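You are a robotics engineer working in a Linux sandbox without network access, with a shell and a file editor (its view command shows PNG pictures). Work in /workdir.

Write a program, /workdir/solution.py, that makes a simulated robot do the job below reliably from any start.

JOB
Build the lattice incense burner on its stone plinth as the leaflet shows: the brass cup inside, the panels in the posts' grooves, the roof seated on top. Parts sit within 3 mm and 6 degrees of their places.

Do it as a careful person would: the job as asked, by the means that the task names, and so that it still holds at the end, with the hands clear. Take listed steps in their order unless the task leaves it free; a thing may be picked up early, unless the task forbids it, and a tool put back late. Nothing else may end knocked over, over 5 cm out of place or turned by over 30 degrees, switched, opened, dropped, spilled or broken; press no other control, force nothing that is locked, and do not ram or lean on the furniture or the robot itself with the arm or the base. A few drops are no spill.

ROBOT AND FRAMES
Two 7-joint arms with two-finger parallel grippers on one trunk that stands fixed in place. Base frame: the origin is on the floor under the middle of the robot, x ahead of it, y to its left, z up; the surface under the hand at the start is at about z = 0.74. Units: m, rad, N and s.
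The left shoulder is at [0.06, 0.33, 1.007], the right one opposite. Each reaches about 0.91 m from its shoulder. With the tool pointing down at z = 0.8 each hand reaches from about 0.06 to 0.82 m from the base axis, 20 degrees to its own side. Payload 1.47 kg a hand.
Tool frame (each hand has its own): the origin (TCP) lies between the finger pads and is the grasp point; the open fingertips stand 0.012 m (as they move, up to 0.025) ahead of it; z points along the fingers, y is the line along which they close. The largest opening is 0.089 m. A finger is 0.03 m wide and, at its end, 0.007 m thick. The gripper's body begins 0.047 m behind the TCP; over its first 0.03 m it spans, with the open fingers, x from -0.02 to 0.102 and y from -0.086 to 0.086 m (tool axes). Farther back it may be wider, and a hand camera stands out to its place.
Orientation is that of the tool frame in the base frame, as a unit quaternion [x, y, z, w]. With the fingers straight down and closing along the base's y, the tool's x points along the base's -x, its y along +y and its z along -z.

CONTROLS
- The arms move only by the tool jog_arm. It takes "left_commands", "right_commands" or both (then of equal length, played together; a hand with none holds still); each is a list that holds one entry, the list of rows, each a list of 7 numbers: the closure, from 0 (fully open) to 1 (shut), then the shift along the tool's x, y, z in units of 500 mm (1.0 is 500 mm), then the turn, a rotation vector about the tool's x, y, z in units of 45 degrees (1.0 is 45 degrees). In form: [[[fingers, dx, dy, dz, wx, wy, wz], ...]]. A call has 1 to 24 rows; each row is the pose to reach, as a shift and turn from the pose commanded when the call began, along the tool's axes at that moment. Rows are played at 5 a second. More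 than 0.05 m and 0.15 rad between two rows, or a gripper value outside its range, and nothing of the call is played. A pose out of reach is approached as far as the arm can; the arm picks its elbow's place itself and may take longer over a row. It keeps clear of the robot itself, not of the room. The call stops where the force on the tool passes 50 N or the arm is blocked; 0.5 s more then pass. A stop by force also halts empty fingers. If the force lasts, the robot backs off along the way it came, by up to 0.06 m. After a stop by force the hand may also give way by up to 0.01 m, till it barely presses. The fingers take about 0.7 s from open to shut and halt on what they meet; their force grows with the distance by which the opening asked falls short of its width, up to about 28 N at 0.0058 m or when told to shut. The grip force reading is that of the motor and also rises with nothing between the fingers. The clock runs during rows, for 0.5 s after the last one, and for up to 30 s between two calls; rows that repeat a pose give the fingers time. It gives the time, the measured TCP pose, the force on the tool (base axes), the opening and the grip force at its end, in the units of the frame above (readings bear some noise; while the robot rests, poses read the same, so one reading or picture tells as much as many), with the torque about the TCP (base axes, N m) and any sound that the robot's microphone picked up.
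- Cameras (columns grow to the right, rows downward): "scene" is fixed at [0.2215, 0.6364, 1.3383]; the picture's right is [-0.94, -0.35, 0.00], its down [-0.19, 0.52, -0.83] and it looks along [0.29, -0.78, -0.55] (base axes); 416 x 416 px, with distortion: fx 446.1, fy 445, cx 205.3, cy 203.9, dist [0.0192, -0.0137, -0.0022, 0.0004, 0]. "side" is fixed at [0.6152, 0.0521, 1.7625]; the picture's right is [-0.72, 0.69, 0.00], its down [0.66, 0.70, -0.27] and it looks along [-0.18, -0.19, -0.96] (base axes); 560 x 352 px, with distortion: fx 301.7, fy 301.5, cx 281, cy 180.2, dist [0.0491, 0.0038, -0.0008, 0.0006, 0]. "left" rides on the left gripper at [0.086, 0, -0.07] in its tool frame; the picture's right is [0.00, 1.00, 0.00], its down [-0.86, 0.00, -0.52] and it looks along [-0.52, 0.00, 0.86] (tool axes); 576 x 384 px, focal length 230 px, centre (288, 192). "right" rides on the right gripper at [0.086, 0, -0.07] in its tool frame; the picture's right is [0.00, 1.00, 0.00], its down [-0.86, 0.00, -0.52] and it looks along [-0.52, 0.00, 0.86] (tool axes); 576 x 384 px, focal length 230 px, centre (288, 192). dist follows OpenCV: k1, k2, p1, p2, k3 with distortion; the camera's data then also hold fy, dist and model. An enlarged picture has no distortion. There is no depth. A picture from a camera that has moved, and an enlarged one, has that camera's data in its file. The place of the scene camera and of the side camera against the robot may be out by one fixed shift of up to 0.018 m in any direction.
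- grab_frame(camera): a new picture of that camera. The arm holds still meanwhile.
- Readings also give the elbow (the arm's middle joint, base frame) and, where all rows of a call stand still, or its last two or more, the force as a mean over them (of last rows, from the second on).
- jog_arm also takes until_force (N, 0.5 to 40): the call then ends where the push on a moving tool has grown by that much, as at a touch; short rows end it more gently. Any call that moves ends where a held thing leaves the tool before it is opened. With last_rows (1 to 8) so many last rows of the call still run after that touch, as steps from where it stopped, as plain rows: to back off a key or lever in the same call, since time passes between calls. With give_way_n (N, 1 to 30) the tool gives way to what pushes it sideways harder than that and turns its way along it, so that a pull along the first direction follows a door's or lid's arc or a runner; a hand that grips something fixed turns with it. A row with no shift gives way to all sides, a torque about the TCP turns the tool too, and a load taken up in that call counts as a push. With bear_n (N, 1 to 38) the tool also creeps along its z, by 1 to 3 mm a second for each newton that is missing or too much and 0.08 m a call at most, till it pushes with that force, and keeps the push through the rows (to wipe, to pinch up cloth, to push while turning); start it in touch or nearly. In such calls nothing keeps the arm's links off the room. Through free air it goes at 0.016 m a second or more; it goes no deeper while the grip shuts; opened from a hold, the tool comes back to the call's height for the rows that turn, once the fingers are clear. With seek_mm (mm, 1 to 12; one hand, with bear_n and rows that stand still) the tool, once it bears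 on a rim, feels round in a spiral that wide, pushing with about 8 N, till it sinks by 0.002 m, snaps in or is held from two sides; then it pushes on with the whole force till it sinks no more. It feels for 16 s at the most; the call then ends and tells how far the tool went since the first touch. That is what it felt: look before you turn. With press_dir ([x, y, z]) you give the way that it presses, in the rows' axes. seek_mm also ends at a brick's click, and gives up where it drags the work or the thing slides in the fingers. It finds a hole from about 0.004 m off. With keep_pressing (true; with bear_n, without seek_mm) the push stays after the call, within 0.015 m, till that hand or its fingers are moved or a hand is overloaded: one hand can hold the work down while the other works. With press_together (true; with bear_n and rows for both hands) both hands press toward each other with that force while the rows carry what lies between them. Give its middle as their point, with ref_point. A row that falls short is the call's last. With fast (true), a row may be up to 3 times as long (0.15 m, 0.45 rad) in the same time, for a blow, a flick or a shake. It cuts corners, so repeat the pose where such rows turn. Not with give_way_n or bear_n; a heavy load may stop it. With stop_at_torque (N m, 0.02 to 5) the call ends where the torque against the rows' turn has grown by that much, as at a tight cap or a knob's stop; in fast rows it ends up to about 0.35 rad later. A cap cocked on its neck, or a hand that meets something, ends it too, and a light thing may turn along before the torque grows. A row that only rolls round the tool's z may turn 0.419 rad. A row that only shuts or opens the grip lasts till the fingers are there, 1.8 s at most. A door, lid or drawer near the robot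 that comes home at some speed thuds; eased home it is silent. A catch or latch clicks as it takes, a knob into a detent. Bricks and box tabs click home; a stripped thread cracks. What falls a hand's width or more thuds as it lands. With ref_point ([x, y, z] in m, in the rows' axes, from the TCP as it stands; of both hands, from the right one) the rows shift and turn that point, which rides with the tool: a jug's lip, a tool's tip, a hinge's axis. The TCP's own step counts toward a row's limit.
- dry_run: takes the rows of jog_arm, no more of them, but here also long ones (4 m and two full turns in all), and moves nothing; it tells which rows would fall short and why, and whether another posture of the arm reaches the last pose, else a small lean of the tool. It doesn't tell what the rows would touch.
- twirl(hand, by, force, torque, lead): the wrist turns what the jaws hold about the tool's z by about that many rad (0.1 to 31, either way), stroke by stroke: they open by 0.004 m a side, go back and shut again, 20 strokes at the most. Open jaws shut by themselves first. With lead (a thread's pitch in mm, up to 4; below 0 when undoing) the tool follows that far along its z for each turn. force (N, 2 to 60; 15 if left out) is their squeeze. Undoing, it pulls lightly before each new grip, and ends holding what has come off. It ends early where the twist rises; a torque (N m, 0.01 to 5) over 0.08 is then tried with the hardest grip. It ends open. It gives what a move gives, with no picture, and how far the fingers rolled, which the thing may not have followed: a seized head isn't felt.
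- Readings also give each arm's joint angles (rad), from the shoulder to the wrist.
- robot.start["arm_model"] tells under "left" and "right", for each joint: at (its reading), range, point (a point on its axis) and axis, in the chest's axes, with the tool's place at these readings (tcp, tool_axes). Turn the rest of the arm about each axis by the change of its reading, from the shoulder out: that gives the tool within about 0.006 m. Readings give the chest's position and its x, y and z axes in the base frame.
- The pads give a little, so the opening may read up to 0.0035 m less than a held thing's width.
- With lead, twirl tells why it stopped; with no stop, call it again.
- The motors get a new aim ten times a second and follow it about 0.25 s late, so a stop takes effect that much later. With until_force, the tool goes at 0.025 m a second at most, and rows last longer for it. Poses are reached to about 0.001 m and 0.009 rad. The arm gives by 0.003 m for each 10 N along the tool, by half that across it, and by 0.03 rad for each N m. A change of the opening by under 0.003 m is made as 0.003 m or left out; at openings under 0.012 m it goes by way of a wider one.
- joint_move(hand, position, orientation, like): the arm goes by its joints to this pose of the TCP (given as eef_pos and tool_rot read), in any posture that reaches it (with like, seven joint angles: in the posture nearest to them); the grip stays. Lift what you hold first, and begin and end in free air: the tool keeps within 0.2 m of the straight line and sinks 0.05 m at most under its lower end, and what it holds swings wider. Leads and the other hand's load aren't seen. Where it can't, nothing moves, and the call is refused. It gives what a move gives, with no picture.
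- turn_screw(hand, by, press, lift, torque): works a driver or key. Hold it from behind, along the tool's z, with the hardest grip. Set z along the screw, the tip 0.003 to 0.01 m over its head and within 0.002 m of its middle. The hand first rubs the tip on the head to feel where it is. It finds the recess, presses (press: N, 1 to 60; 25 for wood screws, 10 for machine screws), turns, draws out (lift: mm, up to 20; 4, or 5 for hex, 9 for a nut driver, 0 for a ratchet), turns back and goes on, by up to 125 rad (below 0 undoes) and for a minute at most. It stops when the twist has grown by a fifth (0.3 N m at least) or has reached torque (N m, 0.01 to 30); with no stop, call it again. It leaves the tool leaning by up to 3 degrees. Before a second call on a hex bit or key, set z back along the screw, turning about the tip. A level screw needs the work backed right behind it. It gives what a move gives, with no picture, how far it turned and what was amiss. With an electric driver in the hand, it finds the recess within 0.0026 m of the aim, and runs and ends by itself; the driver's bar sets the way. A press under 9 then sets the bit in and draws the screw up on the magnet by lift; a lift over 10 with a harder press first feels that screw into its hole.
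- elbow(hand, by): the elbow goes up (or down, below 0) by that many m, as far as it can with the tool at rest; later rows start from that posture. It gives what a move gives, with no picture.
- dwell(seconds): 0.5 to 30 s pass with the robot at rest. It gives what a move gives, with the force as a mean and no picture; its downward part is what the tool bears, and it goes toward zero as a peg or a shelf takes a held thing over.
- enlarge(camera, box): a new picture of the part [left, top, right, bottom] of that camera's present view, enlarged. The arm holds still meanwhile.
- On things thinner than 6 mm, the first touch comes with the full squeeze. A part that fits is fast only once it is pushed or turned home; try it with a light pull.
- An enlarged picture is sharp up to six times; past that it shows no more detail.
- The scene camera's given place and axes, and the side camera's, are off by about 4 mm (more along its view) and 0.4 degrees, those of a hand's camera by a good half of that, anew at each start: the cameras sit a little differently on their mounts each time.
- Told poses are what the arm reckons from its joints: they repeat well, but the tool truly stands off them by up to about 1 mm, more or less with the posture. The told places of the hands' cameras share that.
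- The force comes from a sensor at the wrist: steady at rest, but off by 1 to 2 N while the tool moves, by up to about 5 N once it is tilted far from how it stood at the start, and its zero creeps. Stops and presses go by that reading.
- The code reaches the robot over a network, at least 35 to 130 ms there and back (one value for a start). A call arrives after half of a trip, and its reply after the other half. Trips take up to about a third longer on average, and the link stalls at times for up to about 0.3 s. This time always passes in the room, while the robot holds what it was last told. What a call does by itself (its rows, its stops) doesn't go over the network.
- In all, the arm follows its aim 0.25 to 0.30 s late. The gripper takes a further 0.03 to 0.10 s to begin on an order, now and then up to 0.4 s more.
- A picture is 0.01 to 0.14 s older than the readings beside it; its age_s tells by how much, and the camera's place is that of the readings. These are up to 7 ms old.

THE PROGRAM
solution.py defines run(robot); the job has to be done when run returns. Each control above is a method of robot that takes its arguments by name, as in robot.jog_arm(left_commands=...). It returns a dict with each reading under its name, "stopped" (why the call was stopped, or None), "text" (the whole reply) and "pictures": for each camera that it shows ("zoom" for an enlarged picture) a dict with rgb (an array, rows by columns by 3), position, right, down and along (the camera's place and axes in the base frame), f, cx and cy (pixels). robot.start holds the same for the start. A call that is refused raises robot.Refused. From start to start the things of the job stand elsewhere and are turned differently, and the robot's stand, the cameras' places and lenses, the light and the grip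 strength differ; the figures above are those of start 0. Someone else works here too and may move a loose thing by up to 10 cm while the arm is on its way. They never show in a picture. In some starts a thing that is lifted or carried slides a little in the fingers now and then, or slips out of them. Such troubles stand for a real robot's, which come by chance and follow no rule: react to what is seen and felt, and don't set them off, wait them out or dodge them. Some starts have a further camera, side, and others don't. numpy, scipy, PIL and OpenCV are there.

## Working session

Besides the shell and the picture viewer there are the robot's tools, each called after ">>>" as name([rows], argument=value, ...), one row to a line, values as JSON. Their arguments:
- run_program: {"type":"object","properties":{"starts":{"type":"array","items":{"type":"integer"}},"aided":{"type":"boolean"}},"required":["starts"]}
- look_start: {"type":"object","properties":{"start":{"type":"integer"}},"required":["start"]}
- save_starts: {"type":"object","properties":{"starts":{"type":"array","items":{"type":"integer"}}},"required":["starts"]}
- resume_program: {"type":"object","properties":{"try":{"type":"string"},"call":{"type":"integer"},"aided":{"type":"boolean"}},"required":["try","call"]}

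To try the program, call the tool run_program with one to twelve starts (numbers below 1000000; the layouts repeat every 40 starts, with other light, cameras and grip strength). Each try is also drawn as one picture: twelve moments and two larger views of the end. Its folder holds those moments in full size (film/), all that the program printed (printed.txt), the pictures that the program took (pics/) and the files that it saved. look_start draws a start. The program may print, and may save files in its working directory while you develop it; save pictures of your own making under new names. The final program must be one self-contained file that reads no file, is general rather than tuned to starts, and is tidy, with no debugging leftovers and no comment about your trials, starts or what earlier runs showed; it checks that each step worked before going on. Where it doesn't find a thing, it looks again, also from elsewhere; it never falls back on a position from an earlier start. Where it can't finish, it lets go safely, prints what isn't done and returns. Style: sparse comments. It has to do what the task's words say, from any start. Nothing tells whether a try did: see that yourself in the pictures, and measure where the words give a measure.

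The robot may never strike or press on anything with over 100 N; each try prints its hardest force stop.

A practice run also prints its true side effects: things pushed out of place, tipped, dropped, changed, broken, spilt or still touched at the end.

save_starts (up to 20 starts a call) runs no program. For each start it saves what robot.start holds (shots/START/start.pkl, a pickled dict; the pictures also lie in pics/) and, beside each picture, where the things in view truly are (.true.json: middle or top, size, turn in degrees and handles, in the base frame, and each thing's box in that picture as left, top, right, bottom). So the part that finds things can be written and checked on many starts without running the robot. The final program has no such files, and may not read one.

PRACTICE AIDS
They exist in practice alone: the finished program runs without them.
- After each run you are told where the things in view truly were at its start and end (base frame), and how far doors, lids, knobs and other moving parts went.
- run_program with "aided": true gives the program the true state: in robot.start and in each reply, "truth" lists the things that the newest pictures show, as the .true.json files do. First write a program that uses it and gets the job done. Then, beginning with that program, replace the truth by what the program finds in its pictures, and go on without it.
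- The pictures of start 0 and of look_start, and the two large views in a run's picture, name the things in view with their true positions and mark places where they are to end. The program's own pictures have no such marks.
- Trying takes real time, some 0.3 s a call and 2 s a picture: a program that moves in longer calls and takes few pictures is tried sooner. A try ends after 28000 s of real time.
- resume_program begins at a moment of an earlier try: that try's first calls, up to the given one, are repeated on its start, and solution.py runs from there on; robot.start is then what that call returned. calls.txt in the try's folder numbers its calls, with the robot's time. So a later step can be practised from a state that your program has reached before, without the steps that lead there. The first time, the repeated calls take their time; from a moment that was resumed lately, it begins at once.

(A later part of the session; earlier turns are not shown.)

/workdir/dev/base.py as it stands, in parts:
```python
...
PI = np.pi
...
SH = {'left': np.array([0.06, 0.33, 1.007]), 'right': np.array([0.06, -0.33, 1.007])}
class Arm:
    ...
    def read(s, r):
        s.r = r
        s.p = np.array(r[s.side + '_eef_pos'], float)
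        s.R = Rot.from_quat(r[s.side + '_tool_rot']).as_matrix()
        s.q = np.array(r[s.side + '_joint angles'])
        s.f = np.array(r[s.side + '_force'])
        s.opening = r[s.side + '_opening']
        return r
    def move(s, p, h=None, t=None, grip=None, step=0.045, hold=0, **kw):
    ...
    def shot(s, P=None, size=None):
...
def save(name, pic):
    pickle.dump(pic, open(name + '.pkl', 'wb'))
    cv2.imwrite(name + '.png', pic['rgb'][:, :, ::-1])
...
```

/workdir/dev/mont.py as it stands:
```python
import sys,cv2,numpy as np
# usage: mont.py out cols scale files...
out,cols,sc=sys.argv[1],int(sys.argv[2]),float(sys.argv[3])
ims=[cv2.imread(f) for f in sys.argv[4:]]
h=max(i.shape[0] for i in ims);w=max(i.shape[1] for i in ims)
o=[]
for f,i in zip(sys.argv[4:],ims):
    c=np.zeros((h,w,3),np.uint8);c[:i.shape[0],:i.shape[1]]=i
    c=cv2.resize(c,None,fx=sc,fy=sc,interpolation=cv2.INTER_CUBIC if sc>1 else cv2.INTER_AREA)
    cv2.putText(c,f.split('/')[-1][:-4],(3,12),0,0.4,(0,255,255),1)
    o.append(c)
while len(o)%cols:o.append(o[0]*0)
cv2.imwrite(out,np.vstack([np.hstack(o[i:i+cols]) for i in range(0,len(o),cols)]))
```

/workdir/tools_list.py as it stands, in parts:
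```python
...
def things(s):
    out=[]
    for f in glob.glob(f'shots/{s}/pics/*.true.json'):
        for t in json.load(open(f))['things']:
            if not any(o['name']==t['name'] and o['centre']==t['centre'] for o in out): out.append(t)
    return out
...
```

```bash
cd /workdir && ls && ls dev runs && cat dev/base.py && cat dev/vis0.py
```

```text
dev
pics
runs
shots
solution.py
start0
tools_list.py
dev:
a4.py
base.py
c1.py
c2.py
c3.py
c4.py
c5.py
c6.py
c7.py
c8.py
c9.py
cal.pkl
e1.py
e2.py
e3.py
e4.py
fing.pkl
fing2.pkl
layouts.py
mont.py
vis0.py

runs:
003_start0
004_start0
005_start0
006_start0
007_start0
008_start0
009_start0
009_start1
009_start13
009_start16
009_start21
009_start26
009_start3
009_start30
009_start33
009_start36
009_start5
009_start8
import numpy as np, cv2, pickle
from scipy.spatial.transform import Rotation as Rot
np.set_printoptions(precision=4, suppress=True, linewidth=200)
PI = np.pi
def down(yaw, tilt=0.0):
    return Rot.from_euler('ZY', [yaw, tilt]).as_matrix() @ np.diag([-1.0, 1.0, -1.0])
CAM_P = np.array([0.086, 0, -0.07])
CAM_R = np.array([[0, 1, 0], [-0.8557, 0, -0.5175], [-0.5175, 0, 0.8557]]).T
SH = {'left': np.array([0.06, 0.33, 1.007]), 'right': np.array([0.06, -0.33, 1.007])}
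class Arm:
    def __init__(s, robot, side):
        s.robot, s.side = robot, side
        s.grip = 0.0
        s.read(robot.start)
        s.h = 0.0 if (s.q[6] < 0) == (side == 'left') else 2 * PI
        s.t = 0.0
        s.cp, s.cR = s.p, s.R
    def read(s, r):
        s.r = r
        s.p = np.array(r[s.side + '_eef_pos'], float)
        s.R = Rot.from_quat(r[s.side + '_tool_rot']).as_matrix()
        s.q = np.array(r[s.side + '_joint angles'])
        s.f = np.array(r[s.side + '_force'])
        s.opening = r[s.side + '_opening']
        return r
    def move(s, p, h=None, t=None, grip=None, step=0.045, hold=0, **kw):
        p = np.array(p, float)
        h = s.h if h is None else h; t = s.t if t is None else t
        if grip is not None: s.grip = grip
        n = max(1, int(np.ceil(max(np.linalg.norm(p - s.cp) / step, np.hypot(h - s.h, t - s.t) / 0.13))))
        way = [(s.cp + (p - s.cp) * k / n, down(s.h + (h - s.h) * k / n, s.t + (t - s.t) * k / n)) for k in range(1, n + 1)]
        way += [way[-1]] * hold
        s.h, s.t = h, t
        for i in range(0, len(way), 24):
            part = way[i:i + 24]
            rows = [[s.grip, *(s.cR.T @ (P - s.cp) / 0.5), *(Rot.from_matrix(s.cR.T @ R).as_rotvec() / (PI / 4))] for P, R in part]
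            if len(part) > 22:
                pass
            r = s.read(s.robot.jog_arm(**{s.side + '_commands': [[list(map(float, x)) for x in rows]]}, **kw))
            s.cp, s.cR = part[-1]
            if r['stopped'] or np.linalg.norm(s.p - s.cp) > 0.004:
                print('short', s.side, r['stopped'], s.p, s.cp, r['text'][:200].replace('\n', ' '))
                s.cp, s.cR = s.p, s.R
                return r
        return r
    def shot(s, P=None, size=None):
        if P is None:
            r = s.robot.grab_frame(camera=s.side); pic = r['pictures'][s.side]
        else:
            d = (np.array(P) - s.p - s.R @ CAM_P) @ s.R @ CAM_R
            u, v = 288 + 229.9 * d[0] / d[2], 192 + 229.9 * d[1] / d[2]
            h = min(191, max(32, size / 2 * 229.9 / d[2]))
            u = np.clip(u, 1.5 * h, 576 - 1.5 * h); v = np.clip(v, h, 384 - h)
            r = s.robot.enlarge(camera=s.side, box=[int(u - 1.5 * h), int(v - h), int(u + 1.5 * h), int(v + h)])
            pic = r['pictures']['zoom']
        pic.update(tcp=s.p, R=s.R, opening=s.opening, side=s.side, q=s.q, truth=r.get('truth'))
        return pic
    def say(s, n=''):
        print(n, s.side, s.r['stopped'], 'err mm', (s.p - s.cp) * 1e3, 'mrad', Rot.from_matrix(s.R @ s.cR.T).as_rotvec() * 1e3, 'q', s.q, 'f', s.f, s.opening)
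def save(name, pic):
    pickle.dump(pic, open(name + '.pkl', 'wb'))
    cv2.imwrite(name + '.png', pic['rgb'][:, :, ::-1])
def stretch(side, p, h, t):
    z = down(h, t)[:, 2]
    d = np.array(p) - 0.247 * z - SH[side]
    a = d @ z
    return np.hypot(a, np.linalg.norm(d - a * z) - 0.076)
import numpy as np, cv2, pickle
from scipy.spatial.transform import Rotation as Rot
from scipy.optimize import least_squares
np.set_printoptions(precision=3, suppress=True, linewidth=200)
def rv(w): return Rot.from_rotvec(w).as_matrix()
class View:
    def __init__(s, pic):
        s.pic=pic
        s.img = cv2.GaussianBlur(pic['rgb'].astype(np.float32), (0, 0), 0.8)
        s.p0 = np.array(pic['position']); s.A0 = Rot.from_matrix(np.array([pic['right'], pic['down'], pic['along']]).T).as_matrix()
        s.f, s.c = pic['f'], np.array([pic['cx'], pic['cy']])
        s.mount(np.zeros(6))
    def mount(s, m):
        s.p = s.p0 + s.A0 @ m[:3]; s.A = s.A0 @ rv(m[3:])
    def project(s, P):
        d = (P - s.p) @ s.A
        return s.c + s.f * d[..., :2] / d[..., 2:]
    def edges(s, P, T, reach):
        uv = s.project(P); t = s.project(P + 1e-4 * T) - uv
        t /= np.linalg.norm(t, axis=1, keepdims=True) + 1e-12
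        n = t[:, ::-1] * [1, -1]
        k = np.arange(-reach - 1, reach + 1.01, 0.5)
        g = uv[:, None, None] + k[None, :, None, None] * n[:, None, None] + np.arange(-2, 3)[None, None, :, None] * t[:, None, None]
        g = g.reshape(len(P), -1, 2).astype(np.float32)
        prof = cv2.remap(s.img, g[..., 0], g[..., 1], cv2.INTER_CUBIC, borderMode=cv2.BORDER_REPLICATE).reshape(len(P), len(k), 5, 3).mean(2)
        G = np.linalg.norm(prof[:, 2:] - prof[:, :-2], axis=2); k = k[1:-1]
        i = np.clip(G.argmax(1), 1, len(k) - 2); r = np.arange(len(P))
        a, b, c = G[r, i - 1], G[r, i], G[r, i + 1]
        ok = (b >= a) & (b >= c) & (b > 3) & (uv > reach + 3).all(1) & (uv < np.array(s.img.shape[1::-1]) - reach - 3).all(1)
        off = k[i] + 0.25 * (a - c) / np.minimum(a - 2 * b + c, -1e-6)
        return uv + off[:, None] * n, n, ok
def square(cx, cy, a, z, trim, n):
    u = np.linspace(-a + trim, a - trim, n)
    P, T = [], []
    for d in ((1, 0), (0, 1), (-1, 0), (0, -1)):
        d = np.array(d); t = np.array([-d[1], d[0]])
        P.append(np.c_[[cx, cy] + d * a + u[:, None] * t, np.full(n, z)]); T.append(np.tile([*t, 0], (n, 1)))
    return np.vstack(P), np.vstack(T).astype(float)
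def plinth(s=0.042, a=0.0105, b=0.064, dz=-0.001):
    L = [square(i * s, j * s, a, dz, 0.002, 8) for i in (-1, 1) for j in (-1, 1)] + [square(0, 0, b, -0.0005, 0.008, 20)]
    return np.vstack([l[0] for l in L]), np.vstack([l[1] for l in L])
```

```bash
cd /workdir && cat dev/layouts.py && cat tools_list.py && cat dev/e3.py && cat dev/c8.py && cat dev/c2.py | head -60
```

```text
import sys; sys.path.insert(0,'.'); sys.path.insert(0,'dev')
from tools_list import things
import numpy as np
def layout(s):
    T=things(s); g=lambda n:[t for t in T if t['name']==n]
    if g('stone plinth'): C=np.array(g('stone plinth')[0]['centre'][:2])
    elif g('black thumb nut'): C=np.array(g('black thumb nut')[0]['centre'][:2])-[-.13,.6]
    else: C=np.array(g('carousel disc')[0]['centre'][:2])-[-.013,-.8]
    return C,g('grooved post'),g('lattice panel'),g('brass ash cup')[0],g('stepped roof')[0]
if __name__=='__main__':
  from base import *
  def ok(side,xy,zs,h,t,lim):
    az=np.arctan2(*(xy-SH[side][:2])[::-1]); rel=(h-az)%(2*PI)-PI
    return abs(rel)<2.6 and all(stretch(side,[*xy,z],h,t)<lim for z in zs)
  def best(p1,h1,p2,h2,z1,z2,sides='lr'):
    for t in np.arange(0,0.9,0.05):
        for side in SH:
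            if side[0] in sides and ok(side,p1,z1,h1,t,.63) and ok(side,p2,z2,h2,t,.63): return t,side[0]
    return 9,'-'
  import itertools
  for s in range(40):
    C,posts,panels,cup,roof=layout(s)
    socks=[(C+.042*np.array(k),np.arctan2(-k[1],-k[0])) for k in((1,1),(1,-1),(-1,1),(-1,-1))]
    M=[[min(best(np.array(p['centre'][:2]),np.radians(p['yaw'])+k*PI/2,q,np.radians(p['yaw'])+k*PI/2+a-np.radians(p['yaw']+45),(.85,.97),(.85,.97)) for k in range(4)) for q,a in socks] for p in posts]
    b=min(([M[i][j] for i,j in enumerate(pm)] for pm in itertools.permutations(range(4))),key=lambda l:(max(l)[0],sum(x[0] for x in l)))
    slots=[(C+.042*np.array(k),0 if k[1] else PI/2) for k in((1,0),(-1,0),(0,1),(0,-1))]
    M=[[min(best(np.array(p['centre'][:2]),np.radians(p['yaw'])+k*PI,q,a+j*PI,(.83,.96),(.85,.96)) for k in range(2) for j in range(2)) for q,a in slots] for p in panels]
    c=min(([M[pm[j]][j] for j in range(4)] for pm in itertools.permutations(range(4))),key=lambda l:(max(l)[0],sum(x[0] for x in l)))
    print(s,C.round(2),' '.join('%s%.2f'%(x[1],x[0]) for x in b),'|',' '.join('%s%.2f'%(x[1],x[0]) for x in c))
import json,pickle,sys,glob
def things(s):
    out=[]
    for f in glob.glob(f'shots/{s}/pics/*.true.json'):
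        for t in json.load(open(f))['things']:
            if not any(o['name']==t['name'] and o['centre']==t['centre'] for o in out): out.append(t)
    return out
if __name__=='__main__':
  for s in range(40):
    d=pickle.load(open(f'shots/{s}/start.pkl','rb'))
    T=things(s)
    def g(n):
        r=[t for t in T if t['name']==n]
        return '%6.3f %6.3f %4d'%(*r[0]['centre'][:2],r[0]['yaw']) if r else '       ---        '
    print('%2d'%s,'|'.join(g(n) for n in ['stone plinth','brass ash cup','stepped roof','panel holder','post holder','leaflet']),len(d['pictures']), 'L%.2f %.2f R%.2f %.2f'%(*d['left_eef_pos'][:2],*d['right_eef_pos'][:2]))
def run(robot):
    A = {n: Arm(robot, n) for n in SH}
    out = dict(survey=[], calib=[])
    for n, sg in (('left', 1), ('right', -1)):
        a = A[n]
        a.move([0.42, sg * 0.45, 1.07], PI, 0.2); a.say('park')
    for n, sg, ys in (('left', 1, (0.42, 0.25, 0.08)), ('right', -1, (-0.38, -0.21, -0.04))):
        a = A[n]
        for y in ys:
            a.move([0.56, y, 1.05], PI, 0.2); a.say('survey')
            out['survey'].append(a.shot())
        a.move([0.42, sg * 0.45, 1.07], PI, 0.2)
    T = [t for p in out['survey'] for t in (p['truth']['things'] if isinstance(p['truth'], dict) else p['truth'])]
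    C = np.array([t['centre'] for t in T if t['name'] == 'stone plinth'][0]); C[2] = 0.768
    for n, sg in (('left', 1), ('right', -1)):
        a = A[n]
        az = np.arctan2(*(C - SH[n])[1::-1])
        for dh, t, dist, back in ((0, 0.5, 0.14, 0.03), (1.0, 0.25, 0.15, 0.03), (-1.0, 0.25, 0.15, 0.03), (0, 0.1, 0.14, 0.05), (0, 0.4, 0.26, 0.06), (0.5, 0.5, 0.14, 0.02), (-0.5, 0.5, 0.14, 0.02)):
            h = az + PI + dh
            R = down(h, t)
            p = C - R @ [back, 0, dist]
            if stretch(n, p, h, t) > 0.635:
                print('skip', n, dh, t, stretch(n, p, h, t)); continue
            a.move(p, h, t); a.say('calib %.3f' % stretch(n, p, h, t))
            out['calib'].append(a.shot(C, 0.17))
            if dh == 0 and t == 0.5:
                out['calib'][-1]['full'] = a.shot()
                out['calib'][-1]['tips'] = [a.shot(a.p + a.R @ [0, s * 0.047, 0], 0.04) for s in (-1, 1)]
        a.move([0.42, sg * 0.45, 1.07], PI, 0.2)
    pickle.dump(out, open('data.pkl', 'wb'))
import sys; sys.path.insert(0,'dev')
from c2 import *
import c2
c2.CAM_P[:]=[0.0856,0,-0.070]
DD={s:pickle.load(open(f'runs/009_start{s}/data.pkl','rb')) for s in S}
keys=[(s,side) for s in S for side in('left','right')]
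V={k:[toolview(t) for c in DD[k[0]]['calib'] if c['side']==k[1] and 'tips' in c for t in c['tips']] for k in keys}
def finger(m,sg):
    z1,x1,y3,y3b,y4,y4b,x3,x4,y2,z1b=m*1e-3; y1=.0444
    L=[line([-.010,y1,z1],[.010,y1,z1b],20),line([-x1,y2,-.012],[-x1,y2,.007],20),line([x3,y3,-.003],[x3,y3b,.008],14),line([x4,y4,-.02],[x4,y4b,-.009],14)]
    return np.vstack([l[0] for l in L])*[1,sg,1],np.vstack([l[1] for l in L])*[1,sg,1]
m0,X0=pickle.load(open('dev/fing.pkl','rb')); m0=np.r_[m0[:6],15,15,44.4,m0[0]]
E={}
for k in keys:
    E[k]=[]
    for v,sg in zip(V[k],(-1,1)):
        v.mount(X0[k][:6]*1e-3); E[k].append(v.edges(*finger(m0,sg),3)); v.f0,v.c0=v.f,v.c.copy()
def resid(k,x,m,E,pri):
    r=[]
    for v,sg,(e,n,ok) in zip(V[k],(-1,1),E):
        v.f=v.f0*(1+x[7]*1e-3)
        v.mount(x[:6]*1e-3); uv=v.project(finger(m,sg)[0]); mid=v.project(np.array([0.005,sg*.047,0]))
        r.append((((uv-e)*n).sum(1)+x[6]*np.sign(((uv-mid)*n).sum(1)))[ok])
    return np.r_[np.concatenate(r),x*pri*.1]
for name,pri in (('f',[.5,.5,.5,.4,.4,.4,3,.1]),('rigid',[.5,.5,.5,.4,.4,.4,3,100])):
    pri=np.array(pri)
    f=lambda y:np.concatenate([resid(k,y[10+8*i:18+8*i],y[:10],E[k],pri) for i,k in enumerate(keys)])
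    y=np.r_[m0,np.concatenate([np.r_[X0[k],0] for k in keys])]
    for _ in range(8):
        r=f(y); J=np.array([(f(y+1e-3*e)-r)/1e-3 for e in np.eye(len(y))]).T; w=1/(1+(r/.3)**2)
        y=y-np.linalg.solve(J.T@(J*w[:,None]),J.T@(w*r))
    A=y[10:].reshape(-1,8)
    print(name,y[:10],'mad',np.median(abs(f(y))),'\n',A.mean(0),'\n',A.std(0))
pickle.dump((y[:10],dict(zip(keys,A))),open('dev/fing2.pkl','wb'))
import sys; sys.path.insert(0,'dev')
from vis0 import *
CAM_P = np.array([0.086, 0, -0.07]); CAM_R = Rot.from_matrix(np.array([[0, 1, 0], [-0.8557, 0, -0.5175], [-0.5175, 0, 0.8557]]).T).as_matrix()
S=[0,1,3,5,8,13,16,21,26,30,33,36]
cal=pickle.load(open('dev/cal.pkl','rb'))
def line(a,b,n):
    a,b=np.array(a),np.array(b); return a+np.linspace(0,1,n)[:,None]*(b-a),np.tile((b-a)/np.linalg.norm(b-a),(n,1))
def finger(m,sg):
    z1,x1,y3,y4,z5,x3,y1=m*1e-3
    L=[line([-.010,y1,z1],[.010,y1,z1],20),line([-x1,y1,-.018],[-x1,y1,.006],20),line([x3,y3,-.003],[x3,y3,.008],14),line([x3,y4,-.02],[x3,y4,-.009],14),line([x3,.0475,z5],[x3,.050,z5],5)]
    return np.vstack([l[0] for l in L])*[1,sg,1],np.vstack([l[1] for l in L])*[1,sg,1]
def toolview(p):
    v=View(p); v.p0,v.A0=CAM_P,CAM_R; v.mount(np.zeros(6)); return v
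if __name__=='__main__':
    D=pickle.load(open(f'runs/009_start30/data.pkl','rb')); c=D['calib'][0]
    v=toolview(c['tips'][0]); v.mount(cal[30,'left'][:6])
    def back(u,w,ax,val):
        d=v.A@[(u-v.c[0])/v.f,(w-v.c[1])/v.f,1]; return (v.p+d*(val-v.p[ax])/d[ax])*1e3
    for n,u,w in [('tipedge',314,50),('tipedge',348,165),('far',350,222),('far',288,380)]: print(n,back(u,w,1,-.0444))
    for n,u,w in [('outer',222,22),('outer',150,134),('outer2',136,140),('outer2',5,345),('tip',240,11),('tip',275,11)]: print(n,back(u,w,0,.015))
    print(v.A0, (c['R'].T@np.array([c['right'],c['down'],c['along']]).T), c['R'].T@(c['position']-c['tcp']))
```

View /workdir/start0/pics/000_scene.png

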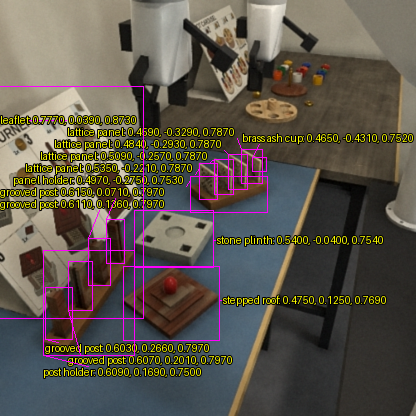

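```bash
cd /workdir && ls runs/004_start0 runs/005_start0 runs/006_start0 runs/007_start0 runs/008_start0 && python tools_list.py && python -c "
import sys; sys.path.insert(0,'dev')
from layouts import *
for t in things(0): print({k:v for k,v in t.items() if k!='box'})
" | head -40
```

```text
runs/004_start0:
calls.txt
cup.pkl
cup.png
film
film.png
leaf.pkl
leaf.png
leaf0.pkl
leaf0.png
leaf1.pkl
leaf1.png
leaf2.pkl
leaf2.png
leaf3.pkl
leaf3.png
leafr.png
leafr0.png
leafr1.png
leafr2.png
leafr3.png
panels.pkl
panels.png
pics
plinth.pkl
plinth.png
post0.pkl
post0.png
post1.pkl
post1.png
post2.pkl
post2.png
post3.pkl
post3.png
posttop0.pkl
posttop0.png
posttop1.pkl
posttop1.png
posttop2.pkl
posttop2.png
posttop3.pkl
posttop3.png
printed.txt
roof.pkl
roof.png
solution.py

runs/005_start0:
calls.txt
film
film.png
hand.pkl
hand.png
heldpanel.pkl
heldpanel.png
leaf1.pkl
leaf1.png
leaf4.pkl
leaf4.png
panelcorner.pkl
panelcorner.png
panelside.pkl
panelside.png
paneltop.pkl
paneltop.png
pics
plinth.pkl
plinth.png
posttop.pkl
posttop.png
pregrip.pkl
pregrip.png
printed.txt
recess.pkl
recess.png
sock0.pkl
sock0.png
sock1.pkl
sock1.png
solution.py
survey.pkl
survey.png

runs/006_start0:
calls.txt
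film
film.png
pics
printed.txt
solution.py

runs/007_start0:
calls.txt
data.pkl
film
film.png
pics
printed.txt
solution.py

runs/008_start0:
calls.txt
data.pkl
film
film.png
pics
printed.txt
solution.py
 0  0.540 -0.040  -90| 0.465 -0.431   90| 0.475  0.125 -111| 0.497 -0.275 -125| 0.609  0.169  -86| 0.777  0.039  -88 4 L0.49 0.08 R0.44 -0.28
 1        ---        | 0.666 -0.136  -87| 0.533  0.371  -28| 0.539 -0.070 -114|       ---        |       ---         4 L0.32 0.63 R0.37 -0.13
 2  0.540 -0.040  -90| 0.655 -0.387   52| 0.411  0.172 -136| 0.424 -0.266 -117| 0.565  0.245  -86| 0.753  0.061  -94 4 L0.46 0.08 R0.45 -0.32
 3        ---        | 0.355 -0.237 -143| 0.420  0.138 -139| 0.586 -0.224  -66|       ---        |       ---         4 L0.47 0.64 R0.41 -0.21
 4  0.590 -0.040  -90| 0.650 -0.366 -159| 0.482  0.190   79| 0.481 -0.262  -96| 0.606  0.232  -94|       ---         4 L0.44 0.15 R0.38 -0.27
 5        ---        | 0.548 -0.267 -162| 0.574  0.186 -133| 0.660 -0.261  -97|       ---        |       ---         4 L0.48 0.63 R0.44 -0.26
 6        ---        | 0.375  0.028 -135| 0.437  0.199   85| 0.418 -0.223 -111|       ---        |       ---         4 L0.45 0.66 R0.43 -0.18
 7  0.640 -0.040  -90| 0.497  0.048   20| 0.550  0.250  -90| 0.606 -0.249 -112|       ---        |       ---         4 L0.45 0.66 R0.52 -0.31
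 8        ---        | 0.629  0.219 -120| 0.556  0.399  107|       ---        |       ---        |       ---         4 L0.38 0.27 R0.49 -0.62
 9  0.540 -0.040  -90| 0.387 -0.219  -65| 0.423  0.193  167| 0.604 -0.274 -102| 0.627  0.234 -100| 0.796 -0.006  -91 4 L0.45 0.10 R0.44 -0.26
10        ---        | 0.431 -0.097   28| 0.433  0.223  -50| 0.601 -0.299  -82|       ---        |       ---         4 L0.39 0.56 R0.38 -0.26
11        ---        | 0.488 -0.077  117| 0.502  0.112   90| 0.624 -0.252 -113|       ---        |       ---         4 L0.47 0.65 R0.39 -0.25
12  0.640  0.060  -90| 0.594  0.205    2| 0.590  0.369   85| 0.607 -0.120 -112| 0.721  0.327  -93|       ---         4 L0.44 0.31 R0.44 -0.14
13        ---        | 0.539  0.167  -22| 0.599  0.410 -157|       ---        |       ---        |       ---         4 L0.28 0.67 R0.41 -0.52
14        ---        | 0.471 -0.061  111| 0.499  0.337   84|       ---        |       ---        |       ---         4 L0.32 0.64 R0.39 -0.56
15        ---        | 0.534  0.021 -162| 0.564  0.259 -173|       ---        |       ---        |       ---         4 L0.32 0.63 R0.38 -0.57
16  0.690  0.160  -90| 0.519  0.087  156| 0.572  0.400  118| 0.674 -0.020  -63|       ---        |       ---         4 L0.41 0.33 R0.52 -0.08
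17  0.540 -0.040  -90| 0.479 -0.254  157| 0.480  0.139  156| 0.592 -0.285  -77| 0.612  0.211  -86| 0.788 -0.020  -90 4 L0.39 0.06 R0.55 -0.36
18  0.640  0.110  -90| 0.495  0.077   15| 0.537  0.371  -82| 0.601 -0.151  -79|       ---        |       ---         4 L0.31 0.64 R0.45 -0.09
19  0.690  0.060  -90| 0.549 -0.086  -70| 0.565  0.219 -179| 0.670 -0.148  -89|       ---        |       ---         4 L0.34 0.62 R0.44 -0.15
20        ---        | 0.612 -0.302  -59| 0.597  0.341 -107| 0.638 -0.149  -93|       ---        |       ---         4 L0.45 0.67 R0.41 -0.22
21        ---        | 0.561 -0.226  175| 0.574  0.257  -29| 0.700 -0.191  -91|       ---        |       ---         4 L0.46 0.66 R0.48 -0.25
22        ---        | 0.527 -0.101 -163| 0.580  0.394 -178|       ---        |       ---        |       ---         4 L0.32 0.63 R0.47 -0.64
23  0.540 -0.040  -90| 0.648 -0.276 -160| 0.426  0.147  -71| 0.487 -0.246  -99| 0.578  0.218  -87| 0.777  0.001  -94 4 L0.38 0.10 R0.46 -0.27
24  0.540 -0.040  -90| 0.487 -0.357  169| 0.443  0.109   -1| 0.614 -0.250  -91| 0.634  0.229  -93| 0.790 -0.018  -92 4 L0.49 0.08 R0.40 -0.23
25  0.640  0.060  -90| 0.697 -0.327  141| 0.473  0.169   80| 0.584 -0.131 -106|       ---        |       ---         4 L0.36 0.60 R0.42 -0.18
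26  0.690  0.010  -90| 0.572 -0.076   33| 0.582  0.238  126| 0.611 -0.222  -92| 0.750  0.240  -90|       ---         4 L0.45 0.21 R0.58 -0.32
27  0.640  0.060  -90| 0.507  0.127 -156| 0.557  0.358   95| 0.568 -0.169  -91|       ---        | 0.856 -0.062  -94 4 L0.33 0.63 R0.45 -0.12
28  0.640  0.060  -90| 0.518  0.192   89| 0.533  0.358  123|       ---        | 0.699  0.298  -91|       ---         4 L0.40 0.23 R0.39 -0.56
29  0.690  0.060  -90| 0.501  0.157 -107| 0.587  0.351  117| 0.660 -0.190  -58|       ---        |       ---         4 L0.33 0.63 R0.54 -0.22
30        ---        | 0.495 -0.037  146| 0.596  0.542 -180| 0.593 -0.055  -94|       ---        |       ---         4 L0.30 0.65 R0.38 -0.08
31  0.640  0.060  -90| 0.447 -0.028 -132| 0.532  0.374   32| 0.675 -0.139 -129| 0.701  0.314  -80| 0.889  0.098  -91 4 L0.58 0.33 R0.44 -0.14
32        ---        | 0.484 -0.106  135| 0.579  0.238 -122|       ---        |       ---        |       ---         4 L0.35 0.61 R0.44 -0.68
33        ---        | 0.525  0.095  -17| 0.401  0.184 -162| 0.460 -0.263  -70|       ---        |       ---         4 L0.46 0.66 R0.42 -0.19
34        ---        | 0.512  0.142   12| 0.635  0.380  173| 0.603 -0.172  -87|       ---        |       ---         4 L0.33 0.62 R0.37 -0.12
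35        ---        | 0.496 -0.168  -55| 0.555  0.345   54| 0.646 -0.162  -94|       ---        |       ---         4 L0.45 0.67 R0.41 -0.22
36        ---        | 0.507 -0.115   -2| 0.568  0.334  -52| 0.675 -0.080  -74|       ---        |       ---         4 L0.33 0.63 R0.43 -0.17
37        ---        | 0.409 -0.005  147| 0.467  0.188  -63| 0.566 -0.323  -84|       ---        |       ---         4 L0.48 0.63 R0.44 -0.22
38  0.540 -0.040  -90| 0.374 -0.032   68| 0.413  0.218 -147| 0.535 -0.255  -79| 0.595  0.234  -71|       ---         4 L0.43 0.17 R0.39 -0.25
39  0.640  0.060  -90| 0.526  0.042 -100| 0.549  0.402  149| 0.612 -0.180 -114| 0.690  0.302  -84| 0.868  0.173  -85 4 L0.49 0.30 R0.45 -0.11
{'name': 'brass ash cup', 'centre': [0.465, -0.431, 0.752], 'size': [0.04, 0.04, 0.024], 'yaw': 90.0, 'tilt': 0, 'foot_top_z': [0.74, 0.764]}
{'name': 'grooved post', 'centre': [0.603, 0.266, 0.797], 'size': [0.02, 0.02, 0.102], 'yaw': -86.0, 'tilt': 0, 'foot_top_z': [0.746, 0.848]}
{'name': 'grooved post', 'centre': [0.607, 0.201, 0.797], 'size': [0.02, 0.02, 0.102], 'yaw': 4.0, 'tilt': 0, 'foot_top_z': [0.746, 0.848]}
{'name': 'grooved post', 'centre': [0.611, 0.136, 0.797], 'size': [0.02, 0.02, 0.102], 'yaw': -86.0, 'tilt': 0, 'foot_top_z': [0.746, 0.848]}
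{'name': 'grooved post', 'centre': [0.615, 0.071, 0.797], 'size': [0.02, 0.02, 0.102], 'yaw': -176.0, 'tilt': 0, 'foot_top_z': [0.746, 0.848]}
{'name': 'lattice panel', 'centre': [0.535, -0.221, 0.787], 'size': [0.073, 0.005, 0.083], 'yaw': -35.0, 'tilt': 0, 'foot_top_z': [0.746, 0.829]}
{'name': 'lattice panel', 'centre': [0.509, -0.257, 0.787], 'size': [0.073, 0.005, 0.083], 'yaw': -35.0, 'tilt': 0, 'foot_top_z': [0.746, 0.829]}
{'name': 'lattice panel', 'centre': [0.484, -0.293, 0.787], 'size': [0.073, 0.005, 0.083], 'yaw': -35.0, 'tilt': 0, 'foot_top_z': [0.746, 0.829]}
{'name': 'lattice panel', 'centre': [0.459, -0.329, 0.787], 'size': [0.073, 0.005, 0.083], 'yaw': -35.0, 'tilt': 0, 'foot_top_z': [0.746, 0.829]}
{'name': 'stepped roof', 'centre': [0.475, 0.125, 0.769], 'size': [0.124, 0.124, 0.059], 'yaw': -111.0, 'tilt': 0, 'foot_top_z': [0.74, 0.799]}
{'name': 'panel holder', 'centre': [0.497, -0.275, 0.753], 'size': [0.176, 0.094, 0.026], 'yaw': -125.0, 'tilt': 0, 'foot_top_z': [0.74, 0.766]}
{'name': 'stone plinth', 'centre': [0.54, -0.04, 0.754], 'size': [0.128, 0.128, 0.028], 'yaw': -90.0, 'tilt': 0, 'foot_top_z': [0.74, 0.768]}
{'name': 'post holder', 'centre': [0.609, 0.169, 0.75], 'size': [0.25, 0.044, 0.02], 'yaw': -86.0, 'tilt': 0, 'foot_top_z': [0.74, 0.76]}
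{'name': 'leaflet', 'centre': [0.777, 0.039, 0.873], 'size': [0.42, 0.193, 0.265], 'yaw': -88.0, 'tilt': 0, 'foot_top_z': [0.74, 1.005]}
```

```bash
cd /workdir && python dev/mont.py /tmp/m.png 3 0.75 runs/005_start0/survey.png runs/004_start0/post1.png runs/005_start0/posttop.png runs/005_start0/paneltop.png runs/005_start0/heldpanel.png runs/005_start0/panelside.png runs/004_start0/roof.png runs/004_start0/cup.png runs/005_start0/plinth.png
```

```text
(no output)
```

View /tmp/m.png

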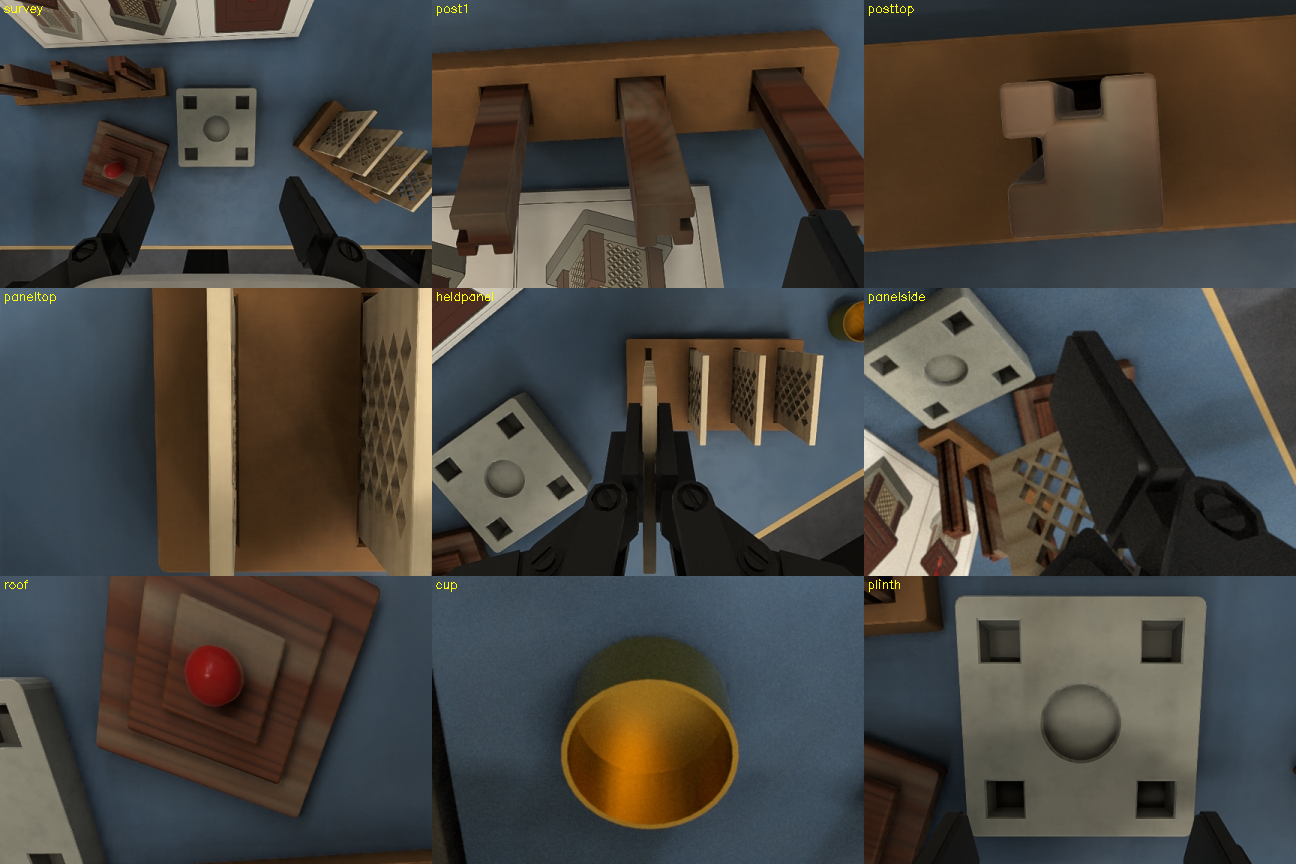

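```bash
cd /workdir && cat > dev/e5.py <<'EOF'
LOG = open('log.txt', 'w')
def log(*a): print(*a, file=LOG); LOG.flush()
def st(a, n):
    log(n, '|', a.r['stopped'], '|', a.p, 'cmd', a.cp, 'f', a.f, 'm', a.r[a.side + '_moment'], a.opening, a.r[a.side + '_grip_force'], 't', a.r['time'])
def txt(a): log('   TEXT', ' / '.join(l for l in a.r['text'].split('\n') if not l.startswith(('left', 'right', 'chest', 'time', 'truth')))[:500])
def tr(a, name):
    pic = a.shot()
    for t in pic['truth']:
        if t['name'] == name: log('   truth', t['name'], t['centre'], t['yaw'], t['tilt'], t['foot_top_z'])
    return pic
def seek(a, n, mm):
    r = a.read(a.robot.jog_arm(**{a.side + '_commands': [[[a.grip, 0, 0, 0, 0, 0, 0]] * 3]}, bear_n=n, seek_mm=mm, press_dir=[float(x) for x in a.R.T @ [0, 0, -1]]))
    a.cp, a.cR = a.p, a.R
def run(robot):
    A = {n: Arm(robot, n) for n in SH}
    for n, sg in (('left', 1), ('right', -1)):
        A[n].move([0.42, sg * 0.45, 1.07], PI, 0.2)
    C = np.array([0.54, -0.04])
    a = A['right']
    a.move([0.465, -0.431, 0.9], PI, 0.0, grip=0.3)
    a.move([0.465, -0.431, 0.773], hold=1); st(a, 'cup pre')
    a.move(a.cp, grip=1, hold=4); st(a, 'cup grip')
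    a.move([0.465, -0.431, 0.9]); save('cup', tr(a, 'brass ash cup'))
    a.move([*C, 0.9]); a.move([*C, 0.805], hold=2); save('cup2', tr(a, 'brass ash cup')); st(a, 'cup hover')
    a.move([*C, 0.785], step=0.002, until_force=4); st(a, 'cup touch'); txt(a); tr(a, 'brass ash cup')
    a.move(a.cp, grip=0.35, hold=3); a.move([*C, 0.9]); save('cup3', tr(a, 'brass ash cup'))
    a.move([0.42, -0.45, 1.07], PI, 0.2)
    a = A['left']
    jobs = [((0.615, 0.071), -176, (1, 1), (0.0012, 0)), ((0.611, 0.136), -86, (-1, 1), (0, 0.0025)), ((0.607, 0.201), 4, (-1, -1), (0, 0)), ((0.603, 0.266), -86, (1, -1), (0.002, 0.002))]
    for k, (P, yaw, s, off) in enumerate(jobs):
        S = C + 0.042 * np.array(s) + off
        turn = (np.arctan2(-s[1], -s[0]) - np.radians(yaw + 45) + PI) % (2 * PI) - PI
        h = PI + np.radians(4) - (np.sign(turn) * PI / 2 if abs(turn) > 2 else 0)
        t = 0.0 if abs(turn) > 2 else 0.2
        a.move([*P, 0.97], h, t, grip=0.55)
        a.move([*P, 0.843], hold=1); st(a, 'post pre')
        a.move(a.cp, grip=1, hold=4); st(a, 'post grip')
        a.move([*P, 0.97]); st(a, 'lift')
        a.move([*S, 0.97], h + turn)
        a.move([*S, 0.869], hold=2); st(a, 'hover'); save('hover%d' % k, a.shot([*S, 0.77], 0.05)); save('hoverfull%d' % k, a.shot())
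        a.move([*S, 0.840], step=0.0015, until_force=6); st(a, 'down'); txt(a)
        seek(a, 12, 4); st(a, 'seek'); txt(a)
        a.move(a.cp, grip=0.55, hold=3); a.move([*S, 0.97]); save('placed%d' % k, tr(a, 'grooved post'))
    a.move([0.42, 0.45, 1.07], PI, 0.2)
EOF
cat dev/base.py dev/e5.py | sed "s/print('short'/log('short'/" > solution.py
```

```text
(no output)
```

>>> run_program(starts=[0], aided=true)

```text
start 0: the program ran to its end; ended at 161 s after 71 calls; force stops 0; side effects: none; picture: runs/010_start0/film.png
truly, at the start (base frame, m): brass ash cup middle [0.465, -0.431, 0.752], turned 90.0 degrees; grooved post middle [0.603, 0.266, 0.797], turned -86.0 degrees; grooved post middle [0.607, 0.201, 0.797], turned 4.0 degrees; grooved post middle [0.611, 0.136, 0.797], turned -86.0 degrees; grooved post middle [0.615, 0.071, 0.797], turned -176.0 degrees; lattice panel middle [0.535, -0.221, 0.787], turned -35.0 degrees; lattice panel middle [0.509, -0.257, 0.787], turned -35.0 degrees; lattice panel middle [0.484, -0.293, 0.787], turned -35.0 degrees; lattice panel middle [0.459, -0.329, 0.787], turned -35.0 degrees; stepped roof middle [0.475, 0.125, 0.769], turned -111.0 degrees; panel holder middle [0.497, -0.275, 0.753], turned -125.0 degrees; stone plinth middle [0.54, -0.04, 0.754], turned -90.0 degrees; post holder middle [0.609, 0.169, 0.75], turned -86.0 degrees; leaflet middle [0.777, 0.039, 0.873], turned -88.0 degrees
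truly, at the end (base frame, m): brass ash cup middle [0.541, -0.04, 0.774], turned 90.0 degrees; grooved post middle [0.582, -0.082, 0.801], turned 90.0 degrees; grooved post middle [0.498, -0.082, 0.801], turned 0.0 degrees; grooved post middle [0.498, 0.002, 0.801], turned -90.0 degrees; grooved post middle [0.582, 0.002, 0.801], turned 179.0 degrees; lattice panel middle [0.535, -0.221, 0.787], turned -35.0 degrees; lattice panel middle [0.509, -0.257, 0.787], turned -35.0 degrees; lattice panel middle [0.484, -0.293, 0.787], turned -35.0 degrees; lattice panel middle [0.459, -0.329, 0.787], turned -35.0 degrees; stepped roof middle [0.475, 0.125, 0.769], turned -111.0 degrees; black thumb nut middle [0.41, 0.56, 0.752], turned -90.0 degrees; swivel cover middle [0.5, 0.58, 0.746], turned -87.0 degrees; panel holder middle [0.497, -0.275, 0.753], turned -125.0 degrees
```

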